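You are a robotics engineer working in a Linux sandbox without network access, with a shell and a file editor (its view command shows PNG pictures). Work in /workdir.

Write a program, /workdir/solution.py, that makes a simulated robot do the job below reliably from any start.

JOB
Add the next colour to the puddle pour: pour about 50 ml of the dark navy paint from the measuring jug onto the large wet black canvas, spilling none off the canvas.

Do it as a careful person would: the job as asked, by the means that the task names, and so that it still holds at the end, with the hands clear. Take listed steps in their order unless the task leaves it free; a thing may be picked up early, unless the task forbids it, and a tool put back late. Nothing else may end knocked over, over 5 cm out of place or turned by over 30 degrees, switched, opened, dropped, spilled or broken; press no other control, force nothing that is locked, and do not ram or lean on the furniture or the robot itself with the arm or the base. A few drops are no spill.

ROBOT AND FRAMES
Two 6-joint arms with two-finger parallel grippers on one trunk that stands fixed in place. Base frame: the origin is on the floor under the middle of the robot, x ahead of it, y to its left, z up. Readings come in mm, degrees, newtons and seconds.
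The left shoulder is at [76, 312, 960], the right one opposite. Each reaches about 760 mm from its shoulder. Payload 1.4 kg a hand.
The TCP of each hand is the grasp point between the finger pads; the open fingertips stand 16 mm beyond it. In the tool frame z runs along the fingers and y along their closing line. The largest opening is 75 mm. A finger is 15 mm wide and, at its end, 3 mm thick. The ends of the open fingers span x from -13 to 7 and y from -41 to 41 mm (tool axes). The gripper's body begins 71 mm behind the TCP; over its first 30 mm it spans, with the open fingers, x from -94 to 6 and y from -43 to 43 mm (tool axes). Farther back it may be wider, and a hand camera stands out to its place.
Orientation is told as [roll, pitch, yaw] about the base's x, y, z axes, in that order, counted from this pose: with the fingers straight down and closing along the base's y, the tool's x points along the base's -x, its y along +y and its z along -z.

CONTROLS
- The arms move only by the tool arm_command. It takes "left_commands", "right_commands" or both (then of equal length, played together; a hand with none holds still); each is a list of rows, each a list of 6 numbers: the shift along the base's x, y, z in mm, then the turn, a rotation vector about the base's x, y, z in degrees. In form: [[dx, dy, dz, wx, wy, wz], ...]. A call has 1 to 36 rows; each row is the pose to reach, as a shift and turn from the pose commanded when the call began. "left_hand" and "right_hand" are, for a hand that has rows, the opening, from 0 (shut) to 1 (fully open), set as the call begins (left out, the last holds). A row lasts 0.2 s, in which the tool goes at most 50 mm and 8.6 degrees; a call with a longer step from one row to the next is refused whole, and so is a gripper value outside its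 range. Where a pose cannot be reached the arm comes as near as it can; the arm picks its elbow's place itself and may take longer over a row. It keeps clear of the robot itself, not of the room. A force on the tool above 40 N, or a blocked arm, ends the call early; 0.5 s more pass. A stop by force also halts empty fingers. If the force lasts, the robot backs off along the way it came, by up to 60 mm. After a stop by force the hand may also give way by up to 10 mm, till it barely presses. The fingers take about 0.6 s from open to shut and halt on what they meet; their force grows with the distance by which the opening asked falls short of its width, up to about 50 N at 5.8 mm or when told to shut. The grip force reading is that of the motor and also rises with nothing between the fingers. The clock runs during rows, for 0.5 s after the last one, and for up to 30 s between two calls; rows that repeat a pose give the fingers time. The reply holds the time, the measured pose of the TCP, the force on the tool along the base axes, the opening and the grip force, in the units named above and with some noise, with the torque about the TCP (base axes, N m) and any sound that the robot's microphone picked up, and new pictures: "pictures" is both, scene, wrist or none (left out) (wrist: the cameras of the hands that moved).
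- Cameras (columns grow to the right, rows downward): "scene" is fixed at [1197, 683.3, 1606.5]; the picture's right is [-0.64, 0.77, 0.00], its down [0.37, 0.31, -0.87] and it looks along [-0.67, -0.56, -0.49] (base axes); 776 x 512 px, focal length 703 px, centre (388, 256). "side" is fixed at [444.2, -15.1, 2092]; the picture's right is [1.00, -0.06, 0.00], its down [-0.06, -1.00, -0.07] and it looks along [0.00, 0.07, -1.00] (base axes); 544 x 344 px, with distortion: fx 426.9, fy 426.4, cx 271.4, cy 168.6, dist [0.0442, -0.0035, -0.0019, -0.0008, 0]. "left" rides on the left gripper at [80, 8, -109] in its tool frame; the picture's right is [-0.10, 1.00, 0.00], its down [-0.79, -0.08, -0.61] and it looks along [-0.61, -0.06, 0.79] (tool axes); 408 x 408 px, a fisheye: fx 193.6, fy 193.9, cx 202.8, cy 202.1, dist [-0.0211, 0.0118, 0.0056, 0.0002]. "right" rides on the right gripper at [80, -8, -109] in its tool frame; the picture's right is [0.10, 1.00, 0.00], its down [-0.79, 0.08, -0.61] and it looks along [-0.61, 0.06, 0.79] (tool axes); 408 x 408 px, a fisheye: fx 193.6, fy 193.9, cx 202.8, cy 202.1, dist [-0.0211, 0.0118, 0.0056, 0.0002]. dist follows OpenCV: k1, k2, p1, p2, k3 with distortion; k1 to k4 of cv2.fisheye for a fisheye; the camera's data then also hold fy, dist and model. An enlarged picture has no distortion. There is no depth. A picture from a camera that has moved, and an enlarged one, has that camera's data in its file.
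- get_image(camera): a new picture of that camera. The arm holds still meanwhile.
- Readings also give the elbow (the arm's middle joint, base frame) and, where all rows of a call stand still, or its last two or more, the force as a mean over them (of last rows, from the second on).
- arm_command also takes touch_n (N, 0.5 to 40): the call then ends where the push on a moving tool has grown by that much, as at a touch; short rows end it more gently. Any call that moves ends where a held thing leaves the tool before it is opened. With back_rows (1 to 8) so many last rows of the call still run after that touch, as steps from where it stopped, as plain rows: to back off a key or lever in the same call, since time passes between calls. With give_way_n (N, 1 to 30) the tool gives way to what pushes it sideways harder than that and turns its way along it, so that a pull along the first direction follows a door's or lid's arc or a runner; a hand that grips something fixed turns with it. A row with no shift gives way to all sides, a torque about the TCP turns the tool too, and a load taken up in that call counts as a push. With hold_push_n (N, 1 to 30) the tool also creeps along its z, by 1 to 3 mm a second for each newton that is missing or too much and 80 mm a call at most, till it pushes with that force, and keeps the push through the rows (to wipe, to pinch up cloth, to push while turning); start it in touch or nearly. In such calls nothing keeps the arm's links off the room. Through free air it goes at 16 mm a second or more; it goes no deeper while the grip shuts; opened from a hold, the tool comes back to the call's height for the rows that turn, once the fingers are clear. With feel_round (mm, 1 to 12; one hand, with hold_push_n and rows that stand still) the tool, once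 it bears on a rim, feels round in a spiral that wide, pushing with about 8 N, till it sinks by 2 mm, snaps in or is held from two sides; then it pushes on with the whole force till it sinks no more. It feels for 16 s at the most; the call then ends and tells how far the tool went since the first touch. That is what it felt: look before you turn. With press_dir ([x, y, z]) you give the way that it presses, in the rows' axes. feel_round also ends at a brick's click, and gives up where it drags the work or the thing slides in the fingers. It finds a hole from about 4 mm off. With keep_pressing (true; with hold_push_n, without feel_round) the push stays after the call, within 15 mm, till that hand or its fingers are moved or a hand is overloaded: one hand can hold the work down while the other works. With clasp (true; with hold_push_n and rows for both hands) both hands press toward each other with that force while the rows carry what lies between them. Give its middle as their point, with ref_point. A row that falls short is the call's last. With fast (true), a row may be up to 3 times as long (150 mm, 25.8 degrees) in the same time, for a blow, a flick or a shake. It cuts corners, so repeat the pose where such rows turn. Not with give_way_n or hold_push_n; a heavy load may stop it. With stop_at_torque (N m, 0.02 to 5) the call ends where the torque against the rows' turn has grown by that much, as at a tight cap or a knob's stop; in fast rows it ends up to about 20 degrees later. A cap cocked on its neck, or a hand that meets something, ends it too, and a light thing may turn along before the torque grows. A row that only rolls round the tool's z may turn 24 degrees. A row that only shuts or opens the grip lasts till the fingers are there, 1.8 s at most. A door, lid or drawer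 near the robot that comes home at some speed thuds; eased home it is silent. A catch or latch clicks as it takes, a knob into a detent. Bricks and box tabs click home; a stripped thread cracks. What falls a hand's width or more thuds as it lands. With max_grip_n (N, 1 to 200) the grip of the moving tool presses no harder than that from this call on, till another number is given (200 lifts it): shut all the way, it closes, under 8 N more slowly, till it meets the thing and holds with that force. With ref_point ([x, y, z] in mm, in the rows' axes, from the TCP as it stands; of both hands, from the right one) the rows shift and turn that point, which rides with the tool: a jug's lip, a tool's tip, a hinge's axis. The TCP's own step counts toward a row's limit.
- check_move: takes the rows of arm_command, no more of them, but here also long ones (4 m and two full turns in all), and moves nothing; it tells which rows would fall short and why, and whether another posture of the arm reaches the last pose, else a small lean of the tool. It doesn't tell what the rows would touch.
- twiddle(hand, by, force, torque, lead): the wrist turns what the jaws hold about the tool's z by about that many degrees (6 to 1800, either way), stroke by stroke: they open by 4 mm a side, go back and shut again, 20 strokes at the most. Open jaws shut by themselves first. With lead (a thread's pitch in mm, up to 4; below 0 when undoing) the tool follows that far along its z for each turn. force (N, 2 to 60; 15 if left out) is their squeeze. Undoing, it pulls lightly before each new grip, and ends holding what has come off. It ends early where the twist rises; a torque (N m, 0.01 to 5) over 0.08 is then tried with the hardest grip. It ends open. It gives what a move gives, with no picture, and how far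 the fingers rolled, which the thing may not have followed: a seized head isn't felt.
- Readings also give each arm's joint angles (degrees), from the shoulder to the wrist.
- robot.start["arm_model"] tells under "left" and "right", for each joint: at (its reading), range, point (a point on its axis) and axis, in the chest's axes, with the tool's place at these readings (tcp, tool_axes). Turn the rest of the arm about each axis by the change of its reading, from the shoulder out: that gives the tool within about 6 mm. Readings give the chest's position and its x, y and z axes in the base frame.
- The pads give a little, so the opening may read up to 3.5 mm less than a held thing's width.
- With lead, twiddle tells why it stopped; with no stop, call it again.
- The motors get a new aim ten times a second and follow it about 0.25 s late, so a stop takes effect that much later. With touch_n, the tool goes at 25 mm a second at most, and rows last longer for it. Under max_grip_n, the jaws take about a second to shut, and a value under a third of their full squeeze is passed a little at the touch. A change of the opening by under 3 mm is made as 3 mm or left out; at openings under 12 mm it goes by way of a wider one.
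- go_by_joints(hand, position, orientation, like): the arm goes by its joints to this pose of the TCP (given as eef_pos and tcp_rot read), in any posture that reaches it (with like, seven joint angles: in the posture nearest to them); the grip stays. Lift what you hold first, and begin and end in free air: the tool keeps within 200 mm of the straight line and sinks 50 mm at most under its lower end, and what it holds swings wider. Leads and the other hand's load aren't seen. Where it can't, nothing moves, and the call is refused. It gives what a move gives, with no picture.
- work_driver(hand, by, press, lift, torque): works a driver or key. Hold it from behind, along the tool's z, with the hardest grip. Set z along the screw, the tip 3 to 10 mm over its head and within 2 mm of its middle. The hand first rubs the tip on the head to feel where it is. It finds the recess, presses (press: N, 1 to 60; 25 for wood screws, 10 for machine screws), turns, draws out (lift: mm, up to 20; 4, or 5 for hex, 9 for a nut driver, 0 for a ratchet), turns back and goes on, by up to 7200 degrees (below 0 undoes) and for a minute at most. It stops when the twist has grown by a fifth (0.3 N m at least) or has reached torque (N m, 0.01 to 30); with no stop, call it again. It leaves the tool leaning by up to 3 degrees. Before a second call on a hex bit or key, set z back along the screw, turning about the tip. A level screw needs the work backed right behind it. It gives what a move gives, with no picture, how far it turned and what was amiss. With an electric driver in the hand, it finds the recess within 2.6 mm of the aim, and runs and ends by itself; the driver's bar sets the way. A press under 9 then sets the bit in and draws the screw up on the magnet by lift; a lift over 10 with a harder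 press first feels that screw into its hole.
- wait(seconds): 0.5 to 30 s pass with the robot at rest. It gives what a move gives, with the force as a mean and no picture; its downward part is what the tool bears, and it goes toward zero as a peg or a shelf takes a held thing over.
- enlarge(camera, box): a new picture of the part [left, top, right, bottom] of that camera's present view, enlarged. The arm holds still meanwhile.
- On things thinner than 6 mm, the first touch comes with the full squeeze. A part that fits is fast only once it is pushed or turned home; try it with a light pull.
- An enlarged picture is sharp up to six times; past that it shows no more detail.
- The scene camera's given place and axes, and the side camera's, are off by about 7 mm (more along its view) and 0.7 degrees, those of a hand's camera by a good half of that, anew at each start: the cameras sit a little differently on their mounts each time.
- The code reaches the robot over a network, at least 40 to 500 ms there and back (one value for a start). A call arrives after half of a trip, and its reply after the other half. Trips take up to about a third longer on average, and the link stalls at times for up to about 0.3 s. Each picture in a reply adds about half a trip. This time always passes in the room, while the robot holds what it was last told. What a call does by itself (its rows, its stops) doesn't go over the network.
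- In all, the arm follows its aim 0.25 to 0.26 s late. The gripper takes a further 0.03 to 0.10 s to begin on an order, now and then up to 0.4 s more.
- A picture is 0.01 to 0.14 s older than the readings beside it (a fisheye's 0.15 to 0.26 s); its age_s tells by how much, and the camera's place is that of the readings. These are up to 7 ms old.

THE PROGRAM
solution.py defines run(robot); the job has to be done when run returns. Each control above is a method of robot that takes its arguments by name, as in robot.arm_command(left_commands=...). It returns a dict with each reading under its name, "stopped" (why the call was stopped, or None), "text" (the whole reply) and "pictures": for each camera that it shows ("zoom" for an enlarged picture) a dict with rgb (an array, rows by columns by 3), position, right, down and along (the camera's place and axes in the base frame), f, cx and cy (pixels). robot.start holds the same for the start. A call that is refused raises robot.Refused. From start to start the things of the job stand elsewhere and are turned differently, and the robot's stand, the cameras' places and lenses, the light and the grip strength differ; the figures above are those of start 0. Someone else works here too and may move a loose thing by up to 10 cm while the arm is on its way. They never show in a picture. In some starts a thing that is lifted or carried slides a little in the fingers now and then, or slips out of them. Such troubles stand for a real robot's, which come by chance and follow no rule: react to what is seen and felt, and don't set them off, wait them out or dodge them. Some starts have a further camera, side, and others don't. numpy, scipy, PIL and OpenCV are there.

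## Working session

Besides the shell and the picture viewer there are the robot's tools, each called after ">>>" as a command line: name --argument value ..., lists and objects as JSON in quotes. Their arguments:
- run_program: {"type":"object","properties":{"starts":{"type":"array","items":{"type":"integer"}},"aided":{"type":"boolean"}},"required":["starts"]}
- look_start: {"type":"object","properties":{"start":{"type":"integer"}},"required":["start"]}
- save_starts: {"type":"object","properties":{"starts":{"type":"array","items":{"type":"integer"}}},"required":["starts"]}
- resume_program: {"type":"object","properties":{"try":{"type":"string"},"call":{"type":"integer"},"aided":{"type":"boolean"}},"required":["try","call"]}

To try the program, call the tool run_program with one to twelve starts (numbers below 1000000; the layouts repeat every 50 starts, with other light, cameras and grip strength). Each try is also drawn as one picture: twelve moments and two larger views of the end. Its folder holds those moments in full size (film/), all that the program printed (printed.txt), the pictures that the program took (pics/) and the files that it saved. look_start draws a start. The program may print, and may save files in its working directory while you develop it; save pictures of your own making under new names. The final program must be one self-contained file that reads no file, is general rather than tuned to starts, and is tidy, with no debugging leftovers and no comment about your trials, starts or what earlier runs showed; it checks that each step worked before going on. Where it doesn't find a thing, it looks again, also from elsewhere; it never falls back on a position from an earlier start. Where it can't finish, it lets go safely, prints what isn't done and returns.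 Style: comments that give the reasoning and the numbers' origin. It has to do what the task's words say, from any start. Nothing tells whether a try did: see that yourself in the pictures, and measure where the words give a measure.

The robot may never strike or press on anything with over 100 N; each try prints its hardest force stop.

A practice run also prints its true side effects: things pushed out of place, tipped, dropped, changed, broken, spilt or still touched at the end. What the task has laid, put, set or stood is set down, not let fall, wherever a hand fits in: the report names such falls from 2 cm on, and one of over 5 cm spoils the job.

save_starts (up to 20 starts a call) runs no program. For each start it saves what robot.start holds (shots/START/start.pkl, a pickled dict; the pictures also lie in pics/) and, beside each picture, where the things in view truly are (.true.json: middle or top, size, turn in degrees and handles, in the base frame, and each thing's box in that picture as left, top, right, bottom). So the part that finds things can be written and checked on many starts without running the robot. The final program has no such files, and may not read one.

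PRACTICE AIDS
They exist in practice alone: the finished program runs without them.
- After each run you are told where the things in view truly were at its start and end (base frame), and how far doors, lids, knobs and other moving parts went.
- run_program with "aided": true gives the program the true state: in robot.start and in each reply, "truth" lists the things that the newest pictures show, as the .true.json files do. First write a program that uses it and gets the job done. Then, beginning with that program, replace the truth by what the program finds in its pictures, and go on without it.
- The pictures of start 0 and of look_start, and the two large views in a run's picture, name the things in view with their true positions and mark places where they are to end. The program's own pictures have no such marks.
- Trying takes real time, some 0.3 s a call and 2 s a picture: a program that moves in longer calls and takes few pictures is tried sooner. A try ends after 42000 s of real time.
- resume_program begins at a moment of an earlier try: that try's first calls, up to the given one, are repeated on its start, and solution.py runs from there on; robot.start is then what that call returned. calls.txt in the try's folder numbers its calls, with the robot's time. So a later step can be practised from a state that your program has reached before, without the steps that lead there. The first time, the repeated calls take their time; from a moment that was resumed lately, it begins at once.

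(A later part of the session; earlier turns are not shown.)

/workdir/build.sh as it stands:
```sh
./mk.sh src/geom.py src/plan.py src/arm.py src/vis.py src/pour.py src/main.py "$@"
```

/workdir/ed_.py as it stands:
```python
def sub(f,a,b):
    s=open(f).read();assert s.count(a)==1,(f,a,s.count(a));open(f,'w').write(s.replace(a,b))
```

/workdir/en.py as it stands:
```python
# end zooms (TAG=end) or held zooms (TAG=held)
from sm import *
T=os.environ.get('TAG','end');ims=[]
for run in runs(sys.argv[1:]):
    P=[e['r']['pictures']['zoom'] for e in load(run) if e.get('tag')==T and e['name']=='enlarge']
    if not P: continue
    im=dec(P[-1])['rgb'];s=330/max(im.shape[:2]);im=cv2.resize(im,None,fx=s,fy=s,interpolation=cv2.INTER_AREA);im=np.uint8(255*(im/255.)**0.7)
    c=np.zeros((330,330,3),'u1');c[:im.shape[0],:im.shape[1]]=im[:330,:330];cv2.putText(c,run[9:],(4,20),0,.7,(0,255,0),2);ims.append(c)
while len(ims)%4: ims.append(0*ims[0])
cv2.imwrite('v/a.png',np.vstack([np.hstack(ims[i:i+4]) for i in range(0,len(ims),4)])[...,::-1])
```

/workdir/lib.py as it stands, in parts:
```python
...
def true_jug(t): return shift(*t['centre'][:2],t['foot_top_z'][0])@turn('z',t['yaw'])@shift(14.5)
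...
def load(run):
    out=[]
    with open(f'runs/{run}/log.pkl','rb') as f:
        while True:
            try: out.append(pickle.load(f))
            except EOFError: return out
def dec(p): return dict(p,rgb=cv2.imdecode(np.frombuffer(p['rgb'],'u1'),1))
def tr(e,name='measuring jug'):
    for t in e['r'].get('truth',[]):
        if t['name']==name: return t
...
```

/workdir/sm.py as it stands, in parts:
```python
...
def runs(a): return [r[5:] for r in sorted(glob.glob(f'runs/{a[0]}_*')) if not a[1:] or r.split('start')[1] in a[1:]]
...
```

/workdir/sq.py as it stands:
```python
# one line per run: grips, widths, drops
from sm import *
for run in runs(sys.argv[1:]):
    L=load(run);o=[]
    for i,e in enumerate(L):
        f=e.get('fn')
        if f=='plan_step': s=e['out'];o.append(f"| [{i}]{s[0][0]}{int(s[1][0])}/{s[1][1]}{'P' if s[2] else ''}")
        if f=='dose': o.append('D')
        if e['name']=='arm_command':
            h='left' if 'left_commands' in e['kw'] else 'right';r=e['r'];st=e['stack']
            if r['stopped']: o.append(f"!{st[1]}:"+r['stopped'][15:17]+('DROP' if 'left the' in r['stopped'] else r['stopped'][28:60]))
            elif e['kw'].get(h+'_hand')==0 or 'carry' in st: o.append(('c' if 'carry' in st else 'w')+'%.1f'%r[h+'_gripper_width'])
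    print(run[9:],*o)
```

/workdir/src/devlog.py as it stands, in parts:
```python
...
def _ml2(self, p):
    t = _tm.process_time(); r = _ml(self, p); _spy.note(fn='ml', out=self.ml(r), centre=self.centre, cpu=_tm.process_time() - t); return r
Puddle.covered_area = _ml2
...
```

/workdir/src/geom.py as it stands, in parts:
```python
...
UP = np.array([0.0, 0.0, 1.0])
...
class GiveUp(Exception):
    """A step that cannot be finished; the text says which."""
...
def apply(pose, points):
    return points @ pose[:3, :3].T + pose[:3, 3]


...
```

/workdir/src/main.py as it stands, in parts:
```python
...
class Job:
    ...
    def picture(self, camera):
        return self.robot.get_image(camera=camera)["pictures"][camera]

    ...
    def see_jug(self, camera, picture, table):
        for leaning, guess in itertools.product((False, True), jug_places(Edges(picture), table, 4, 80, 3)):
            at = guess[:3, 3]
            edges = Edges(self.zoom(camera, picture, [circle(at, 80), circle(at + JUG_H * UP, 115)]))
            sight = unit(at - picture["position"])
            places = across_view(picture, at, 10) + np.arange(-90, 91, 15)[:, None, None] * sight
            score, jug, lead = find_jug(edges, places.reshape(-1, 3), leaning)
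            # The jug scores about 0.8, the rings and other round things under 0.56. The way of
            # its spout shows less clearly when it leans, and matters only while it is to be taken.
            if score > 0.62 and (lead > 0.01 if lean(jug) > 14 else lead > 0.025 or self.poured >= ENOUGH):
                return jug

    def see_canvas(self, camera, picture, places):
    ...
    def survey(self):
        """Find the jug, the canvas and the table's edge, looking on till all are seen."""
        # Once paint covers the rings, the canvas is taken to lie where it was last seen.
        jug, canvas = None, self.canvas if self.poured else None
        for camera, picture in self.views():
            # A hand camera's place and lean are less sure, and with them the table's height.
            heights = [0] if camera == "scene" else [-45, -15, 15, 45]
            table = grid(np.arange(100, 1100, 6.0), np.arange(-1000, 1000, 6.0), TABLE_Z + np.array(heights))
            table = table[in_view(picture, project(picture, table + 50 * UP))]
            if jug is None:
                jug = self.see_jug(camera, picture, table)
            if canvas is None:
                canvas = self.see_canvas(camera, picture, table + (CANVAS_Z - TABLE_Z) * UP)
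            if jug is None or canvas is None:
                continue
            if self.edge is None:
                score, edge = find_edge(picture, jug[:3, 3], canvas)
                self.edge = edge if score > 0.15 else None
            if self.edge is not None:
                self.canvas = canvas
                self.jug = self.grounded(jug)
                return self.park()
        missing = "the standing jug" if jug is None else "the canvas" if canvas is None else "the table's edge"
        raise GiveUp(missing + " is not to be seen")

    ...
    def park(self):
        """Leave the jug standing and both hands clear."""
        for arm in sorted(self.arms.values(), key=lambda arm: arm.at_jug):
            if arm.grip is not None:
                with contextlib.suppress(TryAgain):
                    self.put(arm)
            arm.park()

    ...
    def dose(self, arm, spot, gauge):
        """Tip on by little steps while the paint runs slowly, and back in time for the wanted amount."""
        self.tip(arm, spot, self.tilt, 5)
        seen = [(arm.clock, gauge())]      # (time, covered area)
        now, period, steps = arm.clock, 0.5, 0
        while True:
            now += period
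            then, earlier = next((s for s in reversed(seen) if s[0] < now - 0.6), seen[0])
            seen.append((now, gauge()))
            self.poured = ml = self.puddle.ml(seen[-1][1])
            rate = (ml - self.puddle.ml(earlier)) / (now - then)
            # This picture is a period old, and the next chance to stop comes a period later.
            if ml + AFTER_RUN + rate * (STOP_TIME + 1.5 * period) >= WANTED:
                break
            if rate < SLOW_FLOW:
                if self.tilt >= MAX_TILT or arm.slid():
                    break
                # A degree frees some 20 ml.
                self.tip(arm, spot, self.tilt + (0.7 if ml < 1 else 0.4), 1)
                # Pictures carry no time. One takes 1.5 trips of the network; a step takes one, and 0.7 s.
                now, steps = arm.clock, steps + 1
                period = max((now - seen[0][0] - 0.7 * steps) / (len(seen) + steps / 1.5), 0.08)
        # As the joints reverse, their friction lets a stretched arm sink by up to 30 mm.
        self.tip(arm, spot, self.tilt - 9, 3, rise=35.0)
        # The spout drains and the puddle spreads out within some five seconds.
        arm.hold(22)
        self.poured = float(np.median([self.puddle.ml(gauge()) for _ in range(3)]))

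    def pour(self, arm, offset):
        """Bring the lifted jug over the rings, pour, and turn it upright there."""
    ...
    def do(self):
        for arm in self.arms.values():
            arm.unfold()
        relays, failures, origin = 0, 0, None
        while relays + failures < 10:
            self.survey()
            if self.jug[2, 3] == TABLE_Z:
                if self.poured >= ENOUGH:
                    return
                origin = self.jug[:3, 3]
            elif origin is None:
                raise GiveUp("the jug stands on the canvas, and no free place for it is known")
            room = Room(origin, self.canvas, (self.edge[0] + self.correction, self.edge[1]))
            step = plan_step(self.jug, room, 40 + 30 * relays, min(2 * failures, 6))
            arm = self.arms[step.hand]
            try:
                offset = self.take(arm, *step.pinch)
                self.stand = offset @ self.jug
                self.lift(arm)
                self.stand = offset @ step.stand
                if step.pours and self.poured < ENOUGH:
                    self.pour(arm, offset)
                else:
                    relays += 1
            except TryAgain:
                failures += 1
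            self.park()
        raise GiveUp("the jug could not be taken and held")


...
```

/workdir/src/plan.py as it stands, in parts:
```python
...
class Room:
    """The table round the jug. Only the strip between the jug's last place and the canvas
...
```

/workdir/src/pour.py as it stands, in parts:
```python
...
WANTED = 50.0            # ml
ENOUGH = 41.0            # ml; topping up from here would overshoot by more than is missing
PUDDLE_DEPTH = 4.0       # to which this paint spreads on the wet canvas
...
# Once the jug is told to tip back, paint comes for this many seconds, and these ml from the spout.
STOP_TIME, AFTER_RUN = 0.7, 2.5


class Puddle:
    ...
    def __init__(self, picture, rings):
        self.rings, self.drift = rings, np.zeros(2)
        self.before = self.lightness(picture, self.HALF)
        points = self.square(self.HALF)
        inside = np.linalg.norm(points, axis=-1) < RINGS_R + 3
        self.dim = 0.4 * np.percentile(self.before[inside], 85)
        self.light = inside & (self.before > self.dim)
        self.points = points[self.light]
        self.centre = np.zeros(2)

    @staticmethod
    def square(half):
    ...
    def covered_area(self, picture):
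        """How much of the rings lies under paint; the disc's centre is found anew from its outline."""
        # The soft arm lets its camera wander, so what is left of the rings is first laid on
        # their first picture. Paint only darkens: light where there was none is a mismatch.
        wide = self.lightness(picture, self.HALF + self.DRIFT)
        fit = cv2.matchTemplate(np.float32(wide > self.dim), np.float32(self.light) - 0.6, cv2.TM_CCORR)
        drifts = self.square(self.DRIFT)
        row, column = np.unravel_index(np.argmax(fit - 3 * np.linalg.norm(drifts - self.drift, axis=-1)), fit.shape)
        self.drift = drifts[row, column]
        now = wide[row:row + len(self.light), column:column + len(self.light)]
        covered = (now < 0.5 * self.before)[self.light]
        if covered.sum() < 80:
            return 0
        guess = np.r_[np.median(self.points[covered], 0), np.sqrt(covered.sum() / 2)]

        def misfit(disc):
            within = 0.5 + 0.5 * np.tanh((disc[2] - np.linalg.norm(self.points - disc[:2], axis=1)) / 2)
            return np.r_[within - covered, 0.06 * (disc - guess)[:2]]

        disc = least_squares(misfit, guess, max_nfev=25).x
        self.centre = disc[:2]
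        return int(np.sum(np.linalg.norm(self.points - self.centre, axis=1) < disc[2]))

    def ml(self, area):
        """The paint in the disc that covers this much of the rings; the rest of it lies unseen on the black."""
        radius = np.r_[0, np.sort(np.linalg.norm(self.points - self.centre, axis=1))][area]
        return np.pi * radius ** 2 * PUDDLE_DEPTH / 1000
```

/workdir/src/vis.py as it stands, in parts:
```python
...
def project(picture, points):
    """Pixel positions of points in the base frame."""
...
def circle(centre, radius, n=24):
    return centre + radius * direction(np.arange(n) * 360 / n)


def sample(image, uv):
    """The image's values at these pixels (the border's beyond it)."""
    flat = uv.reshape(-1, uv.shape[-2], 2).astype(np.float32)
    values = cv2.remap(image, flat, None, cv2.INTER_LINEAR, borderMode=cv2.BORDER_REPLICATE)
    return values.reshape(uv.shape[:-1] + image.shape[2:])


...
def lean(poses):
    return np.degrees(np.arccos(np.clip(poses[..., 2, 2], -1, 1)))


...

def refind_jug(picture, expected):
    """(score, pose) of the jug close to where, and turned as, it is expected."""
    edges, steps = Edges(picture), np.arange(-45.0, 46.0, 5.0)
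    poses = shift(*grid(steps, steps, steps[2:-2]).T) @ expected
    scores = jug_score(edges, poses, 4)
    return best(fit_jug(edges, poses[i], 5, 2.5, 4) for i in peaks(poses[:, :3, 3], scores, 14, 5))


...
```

```bash
cd /workdir && python - <<'E'
from sm import *
F=[];T_=[]
def dark(p,J):
    g=p['rgb'].mean(2,dtype=np.float32)
    return np.median(sample(g,project(p,apply(J,circle(20*UP,35)))))/np.percentile(g,90)
for r in runs(['029'])+runs(['024'])+runs(['022'])+runs(['028'])+runs(['026']):
    try: L=load(r)
    except Exception: continue
    t=None
    for i,e in enumerate(L):
        if e['name']!='note': t=tr(e) or t
        if e.get('fn')=='find_jug':
            s,J,l=e['out'];d=np.linalg.norm((J-true_jug(t))[:2,3]) if t else 100*(s<.7)
            if s>.56: (F if d>80 else T_).append((s,l,dark(dec(L[i-1]['r']['pictures']['zoom']),J),J[2,3],lean(J),int(r[:3])))
T_=np.array(T_);print('true',len(T_),np.sort(T_[:,2])[[0,-5,-2,-1]].round(2).tolist())
print(sorted({'%.2f %.2f d%.1f z%d l%d r%d'%(x[0],x[1],x[2],round(x[3],-1),round(x[4],-1),x[5]) for x in F if x[0]>.575}))
E
```

```text
true 175 [0.12, 0.32, 0.35, 0.35]
['0.58 0.00 d0.9 z840 l20 r26', '0.58 0.01 d0.2 z820 l0 r29', '0.58 0.01 d0.2 z830 l0 r29', '0.58 0.01 d0.8 z830 l20 r26', '0.59 0.00 d0.9 z840 l20 r26', '0.60 0.00 d0.8 z830 l20 r26', '0.60 0.01 d0.8 z820 l20 r26', '0.60 0.01 d1.0 z820 l20 r26', '0.61 0.01 d0.9 z830 l20 r26', '0.61 0.05 d1.0 z970 l0 r29', '0.62 0.05 d0.9 z970 l0 r29', '0.62 0.06 d1.0 z970 l0 r29', '0.63 0.06 d0.9 z970 l0 r29', '0.63 0.06 d1.0 z970 l0 r29', '0.66 0.00 d0.8 z770 l10 r28']
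```

```bash
cd /workdir && python - <<'E'
from ed_ import sub
sub('src/vis.py','''def refind_jug(picture, expected):''','''def holds_paint(picture, jug):
    """Whether its lower part is dark: the paint is a third as bright as the table, or less."""
    grey = picture["rgb"].mean(2, dtype=np.float32)
    paint = sample(grey, project(picture, apply(jug, circle(20 * UP, 35))))
    return np.median(paint) < 0.55 * np.percentile(grey, 90)


def refind_jug(picture, expected):''')
sub('src/main.py','''            # The jug scores about 0.8, the rings and other round things under 0.56. The way of
            # its spout shows less clearly when it leans, and matters only while it is to be taken.
            if score > 0.62 and (lead > 0.01 if lean(jug) > 14 else lead > 0.025 or self.poured >= ENOUGH):
                return jug
''','''            # The way of its spout shows less clearly when it leans, and matters only while it is to be taken.
            turn_known = lead > 0.01 if lean(jug) > 14 else lead > 0.025 or self.poured >= ENOUGH
            # The jug scores 0.6 to 0.85, other dark things less.
            if score > 0.59 and turn_known and holds_paint(edges.picture, jug):
                return jug
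''')
E
./build.sh src/devlog.py
```

```text
(no output)
```

>>> run_program --starts '[123,75,76,78,80,81,84,85,86,88,89,90]'

```text
start 123: the program ran to its end; ended at 302 s after 168 calls; force stops 0; side effects: none; picture: runs/030_start123/film.png
truly, at the start (base frame, mm): measuring jug middle [672.0, -256.0, 962.0], turned -93.0 degrees; large wet canvas middle [779.0, 227.0, 925.0], turned 175.0 degrees; kitchen scale middle [575.0, -500.0, 909.0], turned 92.0 degrees; kitchen scale tare button middle [659.0, -442.0, 919.0], slid to -0.0 (shut 0.0, open 2.0); water spray bottle middle [750.0, -435.0, 1012.0], turned 165.0 degrees; white paint cup middle [592.0, 546.0, 948.0], turned 90.0 degrees
truly, at the end (base frame, mm): measuring jug middle [574.0, -106.0, 962.0], turned -143.0 degrees; large wet canvas middle [779.0, 227.0, 925.0], turned 175.0 degrees; kitchen scale middle [575.0, -500.0, 909.0], turned 92.0 degrees
truly, parts that move: kitchen scale tare button slides from 0 (shut) to 2 (open) mm: -0 at the start, -0 to -0 on the way, -0 at the end; water spray bottle trigger turns from 0 (shut) to 20 (open) degrees: -0 at the start, -0 to -0 on the way, -0 at the end; pouring medium pump slides from 0 (shut) to 22 (open) mm: -0 at the start, -0 to -0 on the way, -0 at the end; torch gas knob turns from 0 (shut) to 90 (open) degrees: 0 at the start, 0 to 0 on the way, 0 at the end
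Poured about 49 ml; the jug stands on the table.

start 75: the program ran to its end; ended at 221 s after 192 calls; force stops 0; side effects: none; picture: runs/030_start75/film.png
truly, at the start (base frame, mm): measuring jug middle [672.0, -155.0, 962.0], turned -125.0 degrees; large wet canvas middle [634.0, 342.0, 908.0], turned -2.0 degrees; kitchen scale middle [525.0, -400.0, 909.0], turned 92.0 degrees; kitchen scale tare button middle [609.0, -342.0, 919.0], slid to -0.0 (shut 0.0, open 2.0); white paint cup middle [542.0, 646.0, 948.0], turned 90.0 degrees; pouring medium jug middle [485.0, -625.0, 1007.0], turned 90.0 degrees; water spray bottle middle [700.0, -335.0, 1012.0], turned 165.0 degrees
truly, at the end (base frame, mm): measuring jug middle [574.0, -52.0, 962.0], turned -143.0 degrees; large wet canvas middle [634.0, 342.0, 908.0], turned -2.0 degrees; kitchen scale middle [525.0, -400.0, 909.0], turned 92.0 degrees; pouring medium pump middle [508.0, -625.0, 1145.0], slid to -0.0 (shut 0.0, open 22.0); pouring medium jug middle [485.0, -625.0, 1007.0], turned 90.0 degrees; kitchen scale tare button middle [609.0, -342.0, 919.0], slid to -0.0 (shut 0.0, open 2.0)
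truly, parts that move: kitchen scale tare button slides from 0 (shut) to 2 (open) mm: -0 at the start, -0 to -0 on the way, -0 at the end; water spray bottle trigger turns from 0 (shut) to 20 (open) degrees: -0 at the start, -0 to -0 on the way, -0 at the end; spinner plate turns from 0 (shut) to 360 (open) degrees: -0 at the start, -0 to -0 on the way, -0 at the end; pouring medium pump slides from 0 (shut) to 22 (open) mm: -0 at the start, -0 to -0 on the way, -0 at the end; torch gas knob turns from 0 (shut) to 90 (open) degrees: 0 at the start, 0 to 0 on the way, 0 at the end
Poured about 61 ml; the jug stands on the table.

start 76: the program ran to its end; ended at 256 s after 180 calls; force stops 0; side effects: none; picture: runs/030_start76/film.png
truly, at the start (base frame, mm): measuring jug middle [574.0, -263.0, 962.0], turned 0.0 degrees; large wet canvas middle [733.0, 212.0, 925.0], turned 3.0 degrees; kitchen scale middle [525.0, -500.0, 909.0], turned 92.0 degrees; kitchen scale tare button middle [609.0, -442.0, 919.0], slid to -0.0 (shut 0.0, open 2.0); white paint cup middle [542.0, 546.0, 948.0], turned 90.0 degrees; water spray bottle middle [700.0, -435.0, 1012.0], turned 165.0 degrees; magenta paint cup middle [659.0, 566.0, 947.0], turned 90.0 degrees
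truly, at the end (base frame, mm): measuring jug middle [525.0, -142.0, 962.0], turned -171.0 degrees; large wet canvas middle [733.0, 212.0, 925.0], turned 3.0 degrees; kitchen scale middle [525.0, -500.0, 909.0], turned 92.0 degrees; white paint cup middle [542.0, 546.0, 948.0], turned 90.0 degrees
truly, parts that move: kitchen scale tare button slides from 0 (shut) to 2 (open) mm: -0 at the start, -0 to -0 on the way, -0 at the end; water spray bottle trigger turns from 0 (shut) to 20 (open) degrees: -0 at the start, -0 to -0 on the way, -0 at the end; spinner plate turns from 0 (shut) to 360 (open) degrees: -0 at the start, -0 to -0 on the way, -0 at the end; pouring medium pump slides from 0 (shut) to 22 (open) mm: -0 at the start, -0 to -0 on the way, -0 at the end; torch gas knob turns from 0 (shut) to 90 (open) degrees: 0 at the start, 0 to 0 on the way, 0 at the end; rag box flap turns from 0 (shut) to 88 (open) degrees: 0 at the start, 0 to 0 on the way, 0 at the end
Poured about 54 ml; the jug stands on the table.

start 78: the program ran to its end; ended at 227 s after 96 calls; force stops 0; side effects: jug tipped; spilled 319 ml or g; spilled 319 ml, and the words allow no drop; something was spilt; picture: runs/030_start78/film.png
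truly, at the start (base frame, mm): measuring jug middle [527.0, -195.0, 962.0], turned 118.0 degrees; large wet canvas middle [785.0, 259.0, 925.0], turned 175.0 degrees; kitchen scale middle [575.0, -400.0, 909.0], turned 92.0 degrees; kitchen scale tare button middle [659.0, -342.0, 919.0], slid to -0.0 (shut 0.0, open 2.0); water spray bottle middle [750.0, -335.0, 1012.0], turned 165.0 degrees; pouring medium jug middle [535.0, -625.0, 1007.0], turned 90.0 degrees; water spray bottle trigger middle [780.0, -343.0, 1080.0], turned to -0.0 degrees (shut 0.0, open 20.0); pouring medium pump middle [558.0, -625.0, 1145.0], slid to -0.0 (shut 0.0, open 22.0)
truly, at the end (base frame, mm): measuring jug middle [661.0, -72.0, 951.0], turned -177.0 degrees; large wet canvas middle [785.0, 259.0, 925.0], turned 175.0 degrees; kitchen scale middle [575.0, -400.0, 909.0], turned 92.0 degrees; pouring medium jug middle [535.0, -625.0, 1007.0], turned 90.0 degrees; pouring medium pump middle [558.0, -625.0, 1145.0], slid to -0.0 (shut 0.0, open 22.0)
truly, parts that move: kitchen scale tare button slides from 0 (shut) to 2 (open) mm: -0 at the start, -0 to -0 on the way, -0 at the end; water spray bottle trigger turns from 0 (shut) to 20 (open) degrees: -0 at the start, -0 to -0 on the way, -0 at the end; pouring medium pump slides from 0 (shut) to 22 (open) mm: -0 at the start, -0 to -0 on the way, -0 at the end
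Not done: no hand can bring the jug over the canvas. About 0 of 50 ml are poured.

start 80: the program ran to its end; ended at 214 s after 179 calls; force stops 0; side effects: none; picture: runs/030_start80/film.png
truly, at the start (base frame, mm): measuring jug middle [614.0, -126.0, 962.0], turned 93.0 degrees; large wet canvas middle [612.0, 328.0, 925.0], turned -165.0 degrees; kitchen scale middle [475.0, -350.0, 909.0], turned 92.0 degrees; white paint cup middle [492.0, 696.0, 948.0], turned 90.0 degrees; water spray bottle middle [650.0, -285.0, 1012.0], turned 165.0 degrees; pouring medium jug middle [435.0, -575.0, 1007.0], turned 90.0 degrees; water spray bottle trigger middle [680.0, -293.0, 1080.0], turned to -0.0 degrees (shut 0.0, open 20.0); pouring medium pump middle [458.0, -575.0, 1145.0], slid to -0.0 (shut 0.0, open 22.0)
truly, at the end (base frame, mm): measuring jug middle [548.0, -65.0, 962.0], turned -155.0 degrees; large wet canvas middle [612.0, 328.0, 925.0], turned -165.0 degrees; pouring medium pump middle [458.0, -575.0, 1145.0], slid to -0.0 (shut 0.0, open 22.0); kitchen scale middle [475.0, -350.0, 909.0], turned 92.0 degrees; pouring medium jug middle [435.0, -575.0, 1007.0], turned 90.0 degrees
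truly, parts that move: water spray bottle trigger turns from 0 (shut) to 20 (open) degrees: -0 at the start, -0 to -0 on the way, -0 at the end; pouring medium pump slides from 0 (shut) to 22 (open) mm: -0 at the start, -0 to -0 on the way, -0 at the end; kitchen scale tare button slides from 0 (shut) to 2 (open) mm: -0 at the start, -0 to -0 on the way, -0 at the end; spinner plate turns from 0 (shut) to 360 (open) degrees: -0 at the start, -0 to -0 on the way, -0 at the end; torch gas knob turns from 0 (shut) to 90 (open) degrees: 0 at the start, 0 to 0 on the way, 0 at the end
Poured about 49 ml; the jug stands on the table.

start 81: the program ran to its end; ended at 215 s after 223 calls; force stops 0; side effects: none; picture: runs/030_start81/film.png
truly, at the start (base frame, mm): measuring jug middle [542.0, -213.0, 962.0], turned -113.0 degrees; large wet canvas middle [710.0, 212.0, 925.0], turned -16.0 degrees; kitchen scale middle [475.0, -450.0, 909.0], turned 92.0 degrees; kitchen scale tare button middle [559.0, -392.0, 919.0], slid to -0.0 (shut 0.0, open 2.0); white paint cup middle [492.0, 596.0, 948.0], turned 90.0 degrees; water spray bottle middle [650.0, -385.0, 1012.0], turned 165.0 degrees; magenta paint cup middle [609.0, 616.0, 947.0], turned 90.0 degrees; magenta-dipped stirring stick middle [614.0, 633.0, 971.0], turned 75.0 degrees; copper-dipped stirring stick middle [675.0, 583.0, 901.0], turned -174.0 degrees
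truly, at the end (base frame, mm): measuring jug middle [512.0, -168.0, 962.0], turned -178.0 degrees; large wet canvas middle [710.0, 212.0, 925.0], turned -16.0 degrees; kitchen scale middle [475.0, -450.0, 909.0], turned 92.0 degrees; pouring medium pump middle [458.0, -675.0, 1145.0], slid to -0.0 (shut 0.0, open 22.0); kitchen scale tare button middle [559.0, -392.0, 919.0], slid to -0.0 (shut 0.0, open 2.0); pouring medium jug middle [435.0, -675.0, 1007.0], turned 90.0 degrees; white paint cup middle [492.0, 596.0, 948.0], turned 90.0 degrees
truly, parts that move: kitchen scale tare button slides from 0 (shut) to 2 (open) mm: -0 at the start, -0 to -0 on the way, -0 at the end; water spray bottle trigger turns from 0 (shut) to 20 (open) degrees: -0 at the start, -0 to -0 on the way, -0 at the end; pouring medium pump slides from 0 (shut) to 22 (open) mm: -0 at the start, -0 to -0 on the way, -0 at the end; spinner plate turns from 0 (shut) to 360 (open) degrees: -0 at the start, -0 to -0 on the way, -0 at the end; torch gas knob turns from 0 (shut) to 90 (open) degrees: 0 at the start, 0 to 0 on the way, 0 at the end; rag box flap turns from 0 (shut) to 88 (open) degrees: 0 at the start, 0 to 0 on the way, 0 at the end
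Poured about 48 ml; the jug stands on the table.

start 84: the program ran to its end; ended at 615 s after 270 calls; force stops 0; side effects: none; picture: runs/030_start84/film.png
truly, at the start (base frame, mm): measuring jug middle [583.0, -254.0, 962.0], turned -164.0 degrees; large wet canvas middle [764.0, 243.0, 925.0], turned 169.0 degrees; kitchen scale middle [575.0, -450.0, 909.0], turned 92.0 degrees; kitchen scale tare button middle [659.0, -392.0, 919.0], slid to -0.0 (shut 0.0, open 2.0); white paint cup middle [592.0, 596.0, 948.0], turned 90.0 degrees
truly, at the end (base frame, mm): measuring jug middle [618.0, -92.0, 962.0], turned -147.0 degrees; large wet canvas middle [764.0, 243.0, 925.0], turned 169.0 degrees; kitchen scale middle [575.0, -450.0, 909.0], turned 92.0 degrees
truly, parts that move: kitchen scale tare button slides from 0 (shut) to 2 (open) mm: -0 at the start, -0 to -0 on the way, -0 at the end; water spray bottle trigger turns from 0 (shut) to 20 (open) degrees: -0 at the start, -0 to -0 on the way, -0 at the end; pouring medium pump slides from 0 (shut) to 22 (open) mm: -0 at the start, -0 to -0 on the way, -0 at the end; torch gas knob turns from 0 (shut) to 90 (open) degrees: 0 at the start, 0 to 0 on the way, 0 at the end
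Poured about 49 ml; the jug stands on the table.

start 85: the program ran to its end; ended at 378 s after 183 calls; force stops 0; side effects: none; picture: runs/030_start85/film.png
truly, at the start (base frame, mm): measuring jug middle [605.0, -214.0, 962.0], turned -22.0 degrees; large wet canvas middle [723.0, 222.0, 925.0], turned -175.0 degrees; kitchen scale middle [475.0, -450.0, 909.0], turned 92.0 degrees; kitchen scale tare button middle [559.0, -392.0, 919.0], slid to -0.0 (shut 0.0, open 2.0); water spray bottle middle [650.0, -385.0, 1012.0], turned 165.0 degrees; white paint cup middle [492.0, 596.0, 948.0], turned 90.0 degrees
truly, at the end (base frame, mm): measuring jug middle [525.0, -151.0, 962.0], turned -146.0 degrees; large wet canvas middle [723.0, 222.0, 925.0], turned -175.0 degrees; kitchen scale middle [475.0, -450.0, 909.0], turned 92.0 degrees; kitchen scale tare button middle [559.0, -392.0, 919.0], slid to -0.0 (shut 0.0, open 2.0); pouring medium pump middle [458.0, -675.0, 1145.0], slid to -0.0 (shut 0.0, open 22.0); white paint cup middle [492.0, 596.0, 948.0], turned 90.0 degrees; pouring medium jug middle [435.0, -675.0, 1007.0], turned 90.0 degrees
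truly, parts that move: kitchen scale tare button slides from 0 (shut) to 2 (open) mm: -0 at the start, -0 to -0 on the way, -0 at the end; water spray bottle trigger turns from 0 (shut) to 20 (open) degrees: -0 at the start, -0 to -0 on the way, -0 at the end; spinner plate turns from 0 (shut) to 360 (open) degrees: -0 at the start, -0 to -0 on the way, -0 at the end; pouring medium pump slides from 0 (shut) to 22 (open) mm: -0 at the start, -0 to -0 on the way, -0 at the end; rag box flap turns from 0 (shut) to 88 (open) degrees: 0 at the start, 0 to 0 on the way, 0 at the end; torch gas knob turns from 0 (shut) to 90 (open) degrees: 0 at the start, 0 to 0 on the way, 0 at the end
Poured about 48 ml; the jug stands on the table.

start 86: the program ran to its end; ended at 167 s after 136 calls; force stops 0; side effects: none; picture: runs/030_start86/film.png
truly, at the start (base frame, mm): measuring jug middle [569.0, -253.0, 962.0], turned 94.0 degrees; large wet canvas middle [622.0, 182.0, 925.0], turned 164.0 degrees; kitchen scale middle [425.0, -500.0, 909.0], turned 92.0 degrees; white paint cup middle [442.0, 546.0, 948.0], turned 90.0 degrees; kitchen scale tare button middle [509.0, -442.0, 919.0], slid to -0.0 (shut 0.0, open 2.0); pouring medium jug middle [385.0, -725.0, 1007.0], turned 90.0 degrees; pouring medium pump middle [408.0, -725.0, 1145.0], slid to -0.0 (shut 0.0, open 22.0); water spray bottle middle [600.0, -435.0, 1012.0], turned 165.0 degrees; magenta paint cup middle [559.0, 566.0, 947.0], turned 90.0 degrees; magenta-dipped stirring stick middle [564.0, 583.0, 971.0], turned 75.0 degrees; water spray bottle trigger middle [630.0, -443.0, 1080.0], turned to -0.0 degrees (shut 0.0, open 20.0); copper-dipped stirring stick middle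 [625.0, 533.0, 901.0], turned -174.0 degrees
truly, at the end (base frame, mm): measuring jug middle [568.0, -259.0, 962.0], turned 91.0 degrees; large wet canvas middle [622.0, 182.0, 925.0], turned 164.0 degrees; kitchen scale middle [425.0, -500.0, 909.0], turned 92.0 degrees; white paint cup middle [442.0, 546.0, 948.0], turned 90.0 degrees; pouring medium pump middle [408.0, -725.0, 1145.0], slid to -0.0 (shut 0.0, open 22.0); water spray bottle middle [600.0, -435.0, 1012.0], turned 165.0 degrees; pouring medium jug middle [385.0, -725.0, 1007.0], turned 90.0 degrees; water spray bottle trigger middle [630.0, -443.0, 1080.0], turned to -0.0 degrees (shut 0.0, open 20.0); magenta paint cup middle [559.0, 566.0, 947.0], turned 90.0 degrees; magenta-dipped stirring stick middle [564.0, 583.0, 971.0], turned 75.0 degrees
truly, parts that move: kitchen scale tare button slides from 0 (shut) to 2 (open) mm: -0 at the start, -0 to -0 on the way, -0 at the end; pouring medium pump slides from 0 (shut) to 22 (open) mm: -0 at the start, -0 to -0 on the way, -0 at the end; water spray bottle trigger turns from 0 (shut) to 20 (open) degrees: -0 at the start, -0 to -0 on the way, -0 at the end; spinner plate turns from 0 (shut) to 360 (open) degrees: -0 at the start, -0 to -0 on the way, -0 at the end
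Poured about 49 ml; the jug stands on the table.

start 88: the program ran to its end; ended at 186 s after 224 calls; force stops 0; side effects: none; picture: runs/030_start88/film.png
truly, at the start (base frame, mm): measuring jug middle [597.0, -277.0, 962.0], turned -169.0 degrees; large wet canvas middle [664.0, 154.0, 925.0], turned 90.0 degrees; kitchen scale middle [575.0, -500.0, 909.0], turned 92.0 degrees; white paint cup middle [592.0, 546.0, 948.0], turned 90.0 degrees; kitchen scale tare button middle [659.0, -442.0, 919.0], slid to -0.0 (shut 0.0, open 2.0)
truly, at the end (base frame, mm): measuring jug middle [616.0, -285.0, 962.0], turned 124.0 degrees; large wet canvas middle [664.0, 154.0, 925.0], turned 90.0 degrees; kitchen scale middle [575.0, -500.0, 909.0], turned 92.0 degrees
truly, parts that move: kitchen scale tare button slides from 0 (shut) to 2 (open) mm: -0 at the start, -0 to -0 on the way, -0 at the end; water spray bottle trigger turns from 0 (shut) to 20 (open) degrees: -0 at the start, -0 to -0 on the way, -0 at the end; pouring medium pump slides from 0 (shut) to 22 (open) mm: -0 at the start, -0 to -0 on the way, -0 at the end; spinner plate turns from 0 (shut) to 360 (open) degrees: -0 at the start, -0 to -0 on the way, -0 at the end
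Poured about 49 ml; the jug stands on the table.

start 89: the program ran to its end; ended at 213 s after 188 calls; force stops 0; side effects: none; picture: runs/030_start89/film.png
truly, at the start (base frame, mm): measuring jug middle [485.0, -195.0, 962.0], turned 150.0 degrees; large wet canvas middle [736.0, 181.0, 925.0], turned 6.0 degrees; kitchen scale middle [525.0, -400.0, 909.0], turned 92.0 degrees; kitchen scale tare button middle [609.0, -342.0, 919.0], slid to -0.0 (shut 0.0, open 2.0); pouring medium jug middle [485.0, -625.0, 1007.0], turned 90.0 degrees; water spray bottle middle [700.0, -335.0, 1012.0], turned 165.0 degrees; white paint cup middle [542.0, 646.0, 948.0], turned 90.0 degrees
truly, at the end (base frame, mm): measuring jug middle [518.0, -180.0, 962.0], turned -160.0 degrees; large wet canvas middle [736.0, 181.0, 925.0], turned 6.0 degrees; kitchen scale middle [525.0, -400.0, 909.0], turned 92.0 degrees; pouring medium pump middle [508.0, -625.0, 1145.0], slid to -0.0 (shut 0.0, open 22.0); pouring medium jug middle [485.0, -625.0, 1007.0], turned 90.0 degrees; kitchen scale tare button middle [609.0, -342.0, 919.0], slid to -0.0 (shut 0.0, open 2.0)
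truly, parts that move: kitchen scale tare button slides from 0 (shut) to 2 (open) mm: -0 at the start, -0 to -0 on the way, -0 at the end; pouring medium pump slides from 0 (shut) to 22 (open) mm: -0 at the start, -0 to -0 on the way, -0 at the end; water spray bottle trigger turns from 0 (shut) to 20 (open) degrees: -0 at the start, -0 to -0 on the way, -0 at the end; torch gas knob turns from 0 (shut) to 90 (open) degrees: 0 at the start, 0 to 0 on the way, 0 at the end; rag box flap turns from 0 (shut) to 88 (open) degrees: 0 at the start, 0 to 0 on the way, 0 at the end
Poured about 49 ml; the jug stands on the table.

start 90: the program ran to its end; ended at 221 s after 193 calls; force stops 0; side effects: none; picture: runs/030_start90/film.png
truly, at the start (base frame, mm): measuring jug middle [550.0, -179.0, 962.0], turned 7.0 degrees; large wet canvas middle [713.0, 222.0, 925.0], turned 169.0 degrees; kitchen scale middle [475.0, -450.0, 909.0], turned 92.0 degrees; kitchen scale tare button middle [559.0, -392.0, 919.0], slid to -0.0 (shut 0.0, open 2.0); white paint cup middle [492.0, 596.0, 948.0], turned 90.0 degrees; water spray bottle middle [650.0, -385.0, 1012.0], turned 165.0 degrees; magenta paint cup middle [609.0, 616.0, 947.0], turned 90.0 degrees; magenta-dipped stirring stick middle [614.0, 633.0, 971.0], turned 75.0 degrees
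truly, at the end (base frame, mm): measuring jug middle [464.0, -71.0, 962.0], turned 148.0 degrees; large wet canvas middle [713.0, 222.0, 925.0], turned 169.0 degrees; kitchen scale middle [475.0, -450.0, 909.0], turned 92.0 degrees; kitchen scale tare button middle [559.0, -392.0, 919.0], slid to -0.0 (shut 0.0, open 2.0); pouring medium pump middle [458.0, -675.0, 1145.0], slid to -0.0 (shut 0.0, open 22.0); white paint cup middle [492.0, 596.0, 948.0], turned 90.0 degrees; pouring medium jug middle [435.0, -675.0, 1007.0], turned 90.0 degrees
truly, parts that move: kitchen scale tare button slides from 0 (shut) to 2 (open) mm: -0 at the start, -0 to -0 on the way, -0 at the end; water spray bottle trigger turns from 0 (shut) to 20 (open) degrees: -0 at the start, -0 to -0 on the way, -0 at the end; pouring medium pump slides from 0 (shut) to 22 (open) mm: -0 at the start, -0 to -0 on the way, -0 at the end; torch gas knob turns from 0 (shut) to 90 (open) degrees: 0 at the start, 0 to 0 on the way, 0 at the end; rag box flap turns from 0 (shut) to 88 (open) degrees: 0 at the start, 0 to 0 on the way, 0 at the end
Poured about 48 ml; the jug stands on the table.
```

```bash
cd /workdir; python sq.py 030; python sm.py 030 75 | tail -1 | cut -c1-300
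```

```text
123 | [20]r130/52 w8.0 !lift:10DROP | [43]r130/52 w7.8 c5.9 | [70]l128/58P w11.4 c11.2 D c9.1
75 | [20]r109/52 w9.0 c8.8 | [48]l128/52P w7.2 c7.0 D c6.8
76 | [20]r224/52 w6.4 c6.2 | [47]r144/45 w6.4 c6.4 | [74]l128/58P w7.8 c7.3 D c7.0
78 | [20]r102/45 w6.2 c4.9 | [47]l128/52P w7.8 !lift:10DROP | [70]l128/52P w9.1 !carry:15DROP
80 | [20]r137/52 w9.5 c9.5 | [47]l128/52P w6.8 c6.5 D c6.1
81 | [20]r116/45 w5.8 c5.8 | [49]l128/63P w8.2 c8.0 D c7.8
84 | [20]r81/45 w6.6 c6.3 | [47]l128/52P | [59]l128/58P w10.2 !lift:10DROP | [80]l128/58P w9.2 c5.9 | [105]l128/63P w11.2 c5.0 c5.0 | [131]r81/45 w7.6 c7.3 | [156]l128/52P | [173]l128/52P w7.6 c5.6 c4.0 | [217]l128/58P w8.6 c5.0 c5.0 | [243]l128/63P w10.9 c7.9 D c7.6
85 | [20]r238/52 w7.3 c7.3 | [47]r137/45 w5.7 c3.1 | [74]l128/52P w5.2 c3.6 c2.9 | [117]l128/52P w6.2 c5.2 D c3.6
86 | [20]r128/52P w7.8 c7.8 D c7.7
88 | [20]r67/45 w4.8 c4.8 | [47]r128/63P w5.7 c5.7 D c5.7
89 | [20]r67/45 w5.6 c5.6 | [47]l128/63P w10.4 c10.0 D c9.6
90 | [20]r301/58 w10.3 c10.3 | [47]l128/58P w8.6 c8.6 D c8.4
    dose T=0.00: STOP ^20:1 ^4 5 6 7 8 9 10 11 12 13 ^15 ^21 22 23 24 25 26 27 28 29 30 31 32 33 34 35 36 37 38 39 40 41 42 43 44 ^4:54 STOP 61 c6.8
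```

```bash
cd /workdir && python - <<'E'
from ed_ import sub
sub('src/main.py','''        now, period, steps = arm.clock, 0.5, 0
''','''        now, period = arm.clock, 0.5
        steps = []                         # the covered area at each step
''')
sub('src/main.py','''            # This picture is a period old, and the next chance to stop comes a period later.
            if ml + AFTER_RUN + rate * (STOP_TIME + 1.5 * period) >= WANTED:
                break
''','''            # Steps that show no paint yet may have sent it where it is not seen, or be held up by a joint's friction.
            unanswered = sum(ml - self.puddle.ml(area) < 1.5 for area in steps if area) if ml > 10 else 0
            # This picture is a period old, and the next chance to stop comes a period later.
            if ml + AFTER_RUN + max(rate * (STOP_TIME + 1.5 * period), UNSEEN_STEP * unanswered) >= WANTED:
                break
''')
sub('src/main.py','''                now, steps = arm.clock, steps + 1
                period = max((now - seen[0][0] - 0.7 * steps) / (len(seen) + steps / 1.5), 0.08)
''','''                now, steps = arm.clock, steps + [seen[-1][1]]
                period = max((now - seen[0][0] - 0.7 * len(steps)) / (len(seen) + len(steps) / 1.5), 0.08)
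''')
sub('src/pour.py','''STOP_TIME, AFTER_RUN = 0.7, 2.5
''','''STOP_TIME, AFTER_RUN = 0.7, 2.5
UNSEEN_STEP = 2.5        # ml; what a step of 0.4 degrees brings in its first two seconds
''')
sub('src/pour.py','''        self.centre = np.zeros(2)

''','''        self.radii = np.zeros(1)       # of the light points from the disc's centre, in order

''')
sub('src/pour.py','''        self.centre = disc[:2]
        return int(np.sum(np.linalg.norm(self.points - self.centre, axis=1) < disc[2]))
''','''        self.radii = np.r_[0, np.sort(np.linalg.norm(self.points - disc[:2], axis=1))]
        return int(np.sum(self.radii[1:] < disc[2]))
''')
sub('src/pour.py','''        radius = np.r_[0, np.sort(np.linalg.norm(self.points - self.centre, axis=1))][area]
        return np.pi * radius ** 2 * PUDDLE_DEPTH / 1000
''','''        return np.pi * self.radii[area] ** 2 * PUDDLE_DEPTH / 1000
''')
sub('src/devlog.py','centre=self.centre, ','')
sub('src/main.py','''        while relays + failures < 10:
            self.survey()
''','''        while True:
            self.survey()
''')
sub('src/main.py','''            room = Room(origin,''','''            if relays + failures >= 16:
                raise GiveUp("the jug could not be taken and held")
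            room = Room(origin,''')
sub('src/main.py','''            self.park()
        raise GiveUp("the jug could not be taken and held")
''','''            self.park()
''')
sub('src/plan.py','no hand can bring the jug over the canvas','no hand can take the jug as it is and bring it over the canvas')
E
sed -i 's/for area in steps if area) if ml > 10/for area in steps) if ml > 10/' src/main.py
./build.sh src/devlog.py; grep -n "centre" fake.py pd.py tp.py | cut -c1-120 | head; timeout 500 python fake.py 2 2>&1 | tail -5 | cut -c1-200
python en.py 030
```

```text
pd.py:13:    c=P.centre*.5;im=top_view(p,P.rings@shift(*P.drift+c),130);im=np.uint8(255*(im/255)**.6)
pd.py:14:    cv2.circle(im,tuple(int(16*(v+130)) for v in P.centre-c),int(16*np.sqrt(m*1000/np.pi/PUDDLE_DEPTH)),(0,255,
pd.py:26:    print(run,' '.join(o[::max(1,len(o)//20)]+o[-1:]),P.drift,P.centre,'el %d lean %.1f'%(np.degrees(np.arcsin(
37 picks 2 land 76 edge 88 {} Poured about 45 ml; 
38 picks 2 land 74 edge 126 {} Poured about 45 ml; 
42 picks 2 land 62 edge 81 {'canv': (-4, ['park', 'put', 'hold'])} Poured about 47 ml; 
48 picks 3 land 5 edge 79 {'canv': (-3, ['park', 'put', 'hold'])} Poured about 47 ml; 
mean picks, land, time [  2.1  23.  163. ] max [  3.   76.4 206.8]
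```

View /workdir/v/a.png

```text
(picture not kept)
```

```bash
cd /workdir && python lv.py 030 2>&1 | sed -E 's/\[[^]]*\]//g; s/030_start//; s/Poured about//; s/ +/ /g' | cut -c1-70; grep -c _xdose solution.py
```

```text
123 L0 22.0 L1 39.6 => -159 ml | 49 ml; 
75 L0 22.0 L1 44.6 => -206 ml | 61 ml; 
76 L0 44.4 L1 40.6 => 36 ml | 54 ml; 
78 L0 45.4 | Not done: no hand ca
80 L0 56.0 L1 43.6 => 121 ml | 49 ml; 
81 L0 38.4 L1 32.6 => 53 ml | 48 ml; 
84 L0 45.2 L1 42.6 => 25 ml | 49 ml; 
85 L0 53.6 L1 40.0 => 131 ml | 48 ml; 
86 L0 46.8 L1 41.6 => 50 ml | 49 ml; 
88 L0 45.6 L1 54.0 => -82 ml | 49 ml; 
89 L0 39.0 L1 34.4 => 43 ml | 49 ml; 
90 L0 38.8 L1 34.4 => 41 ml | 48 ml; 
0
```

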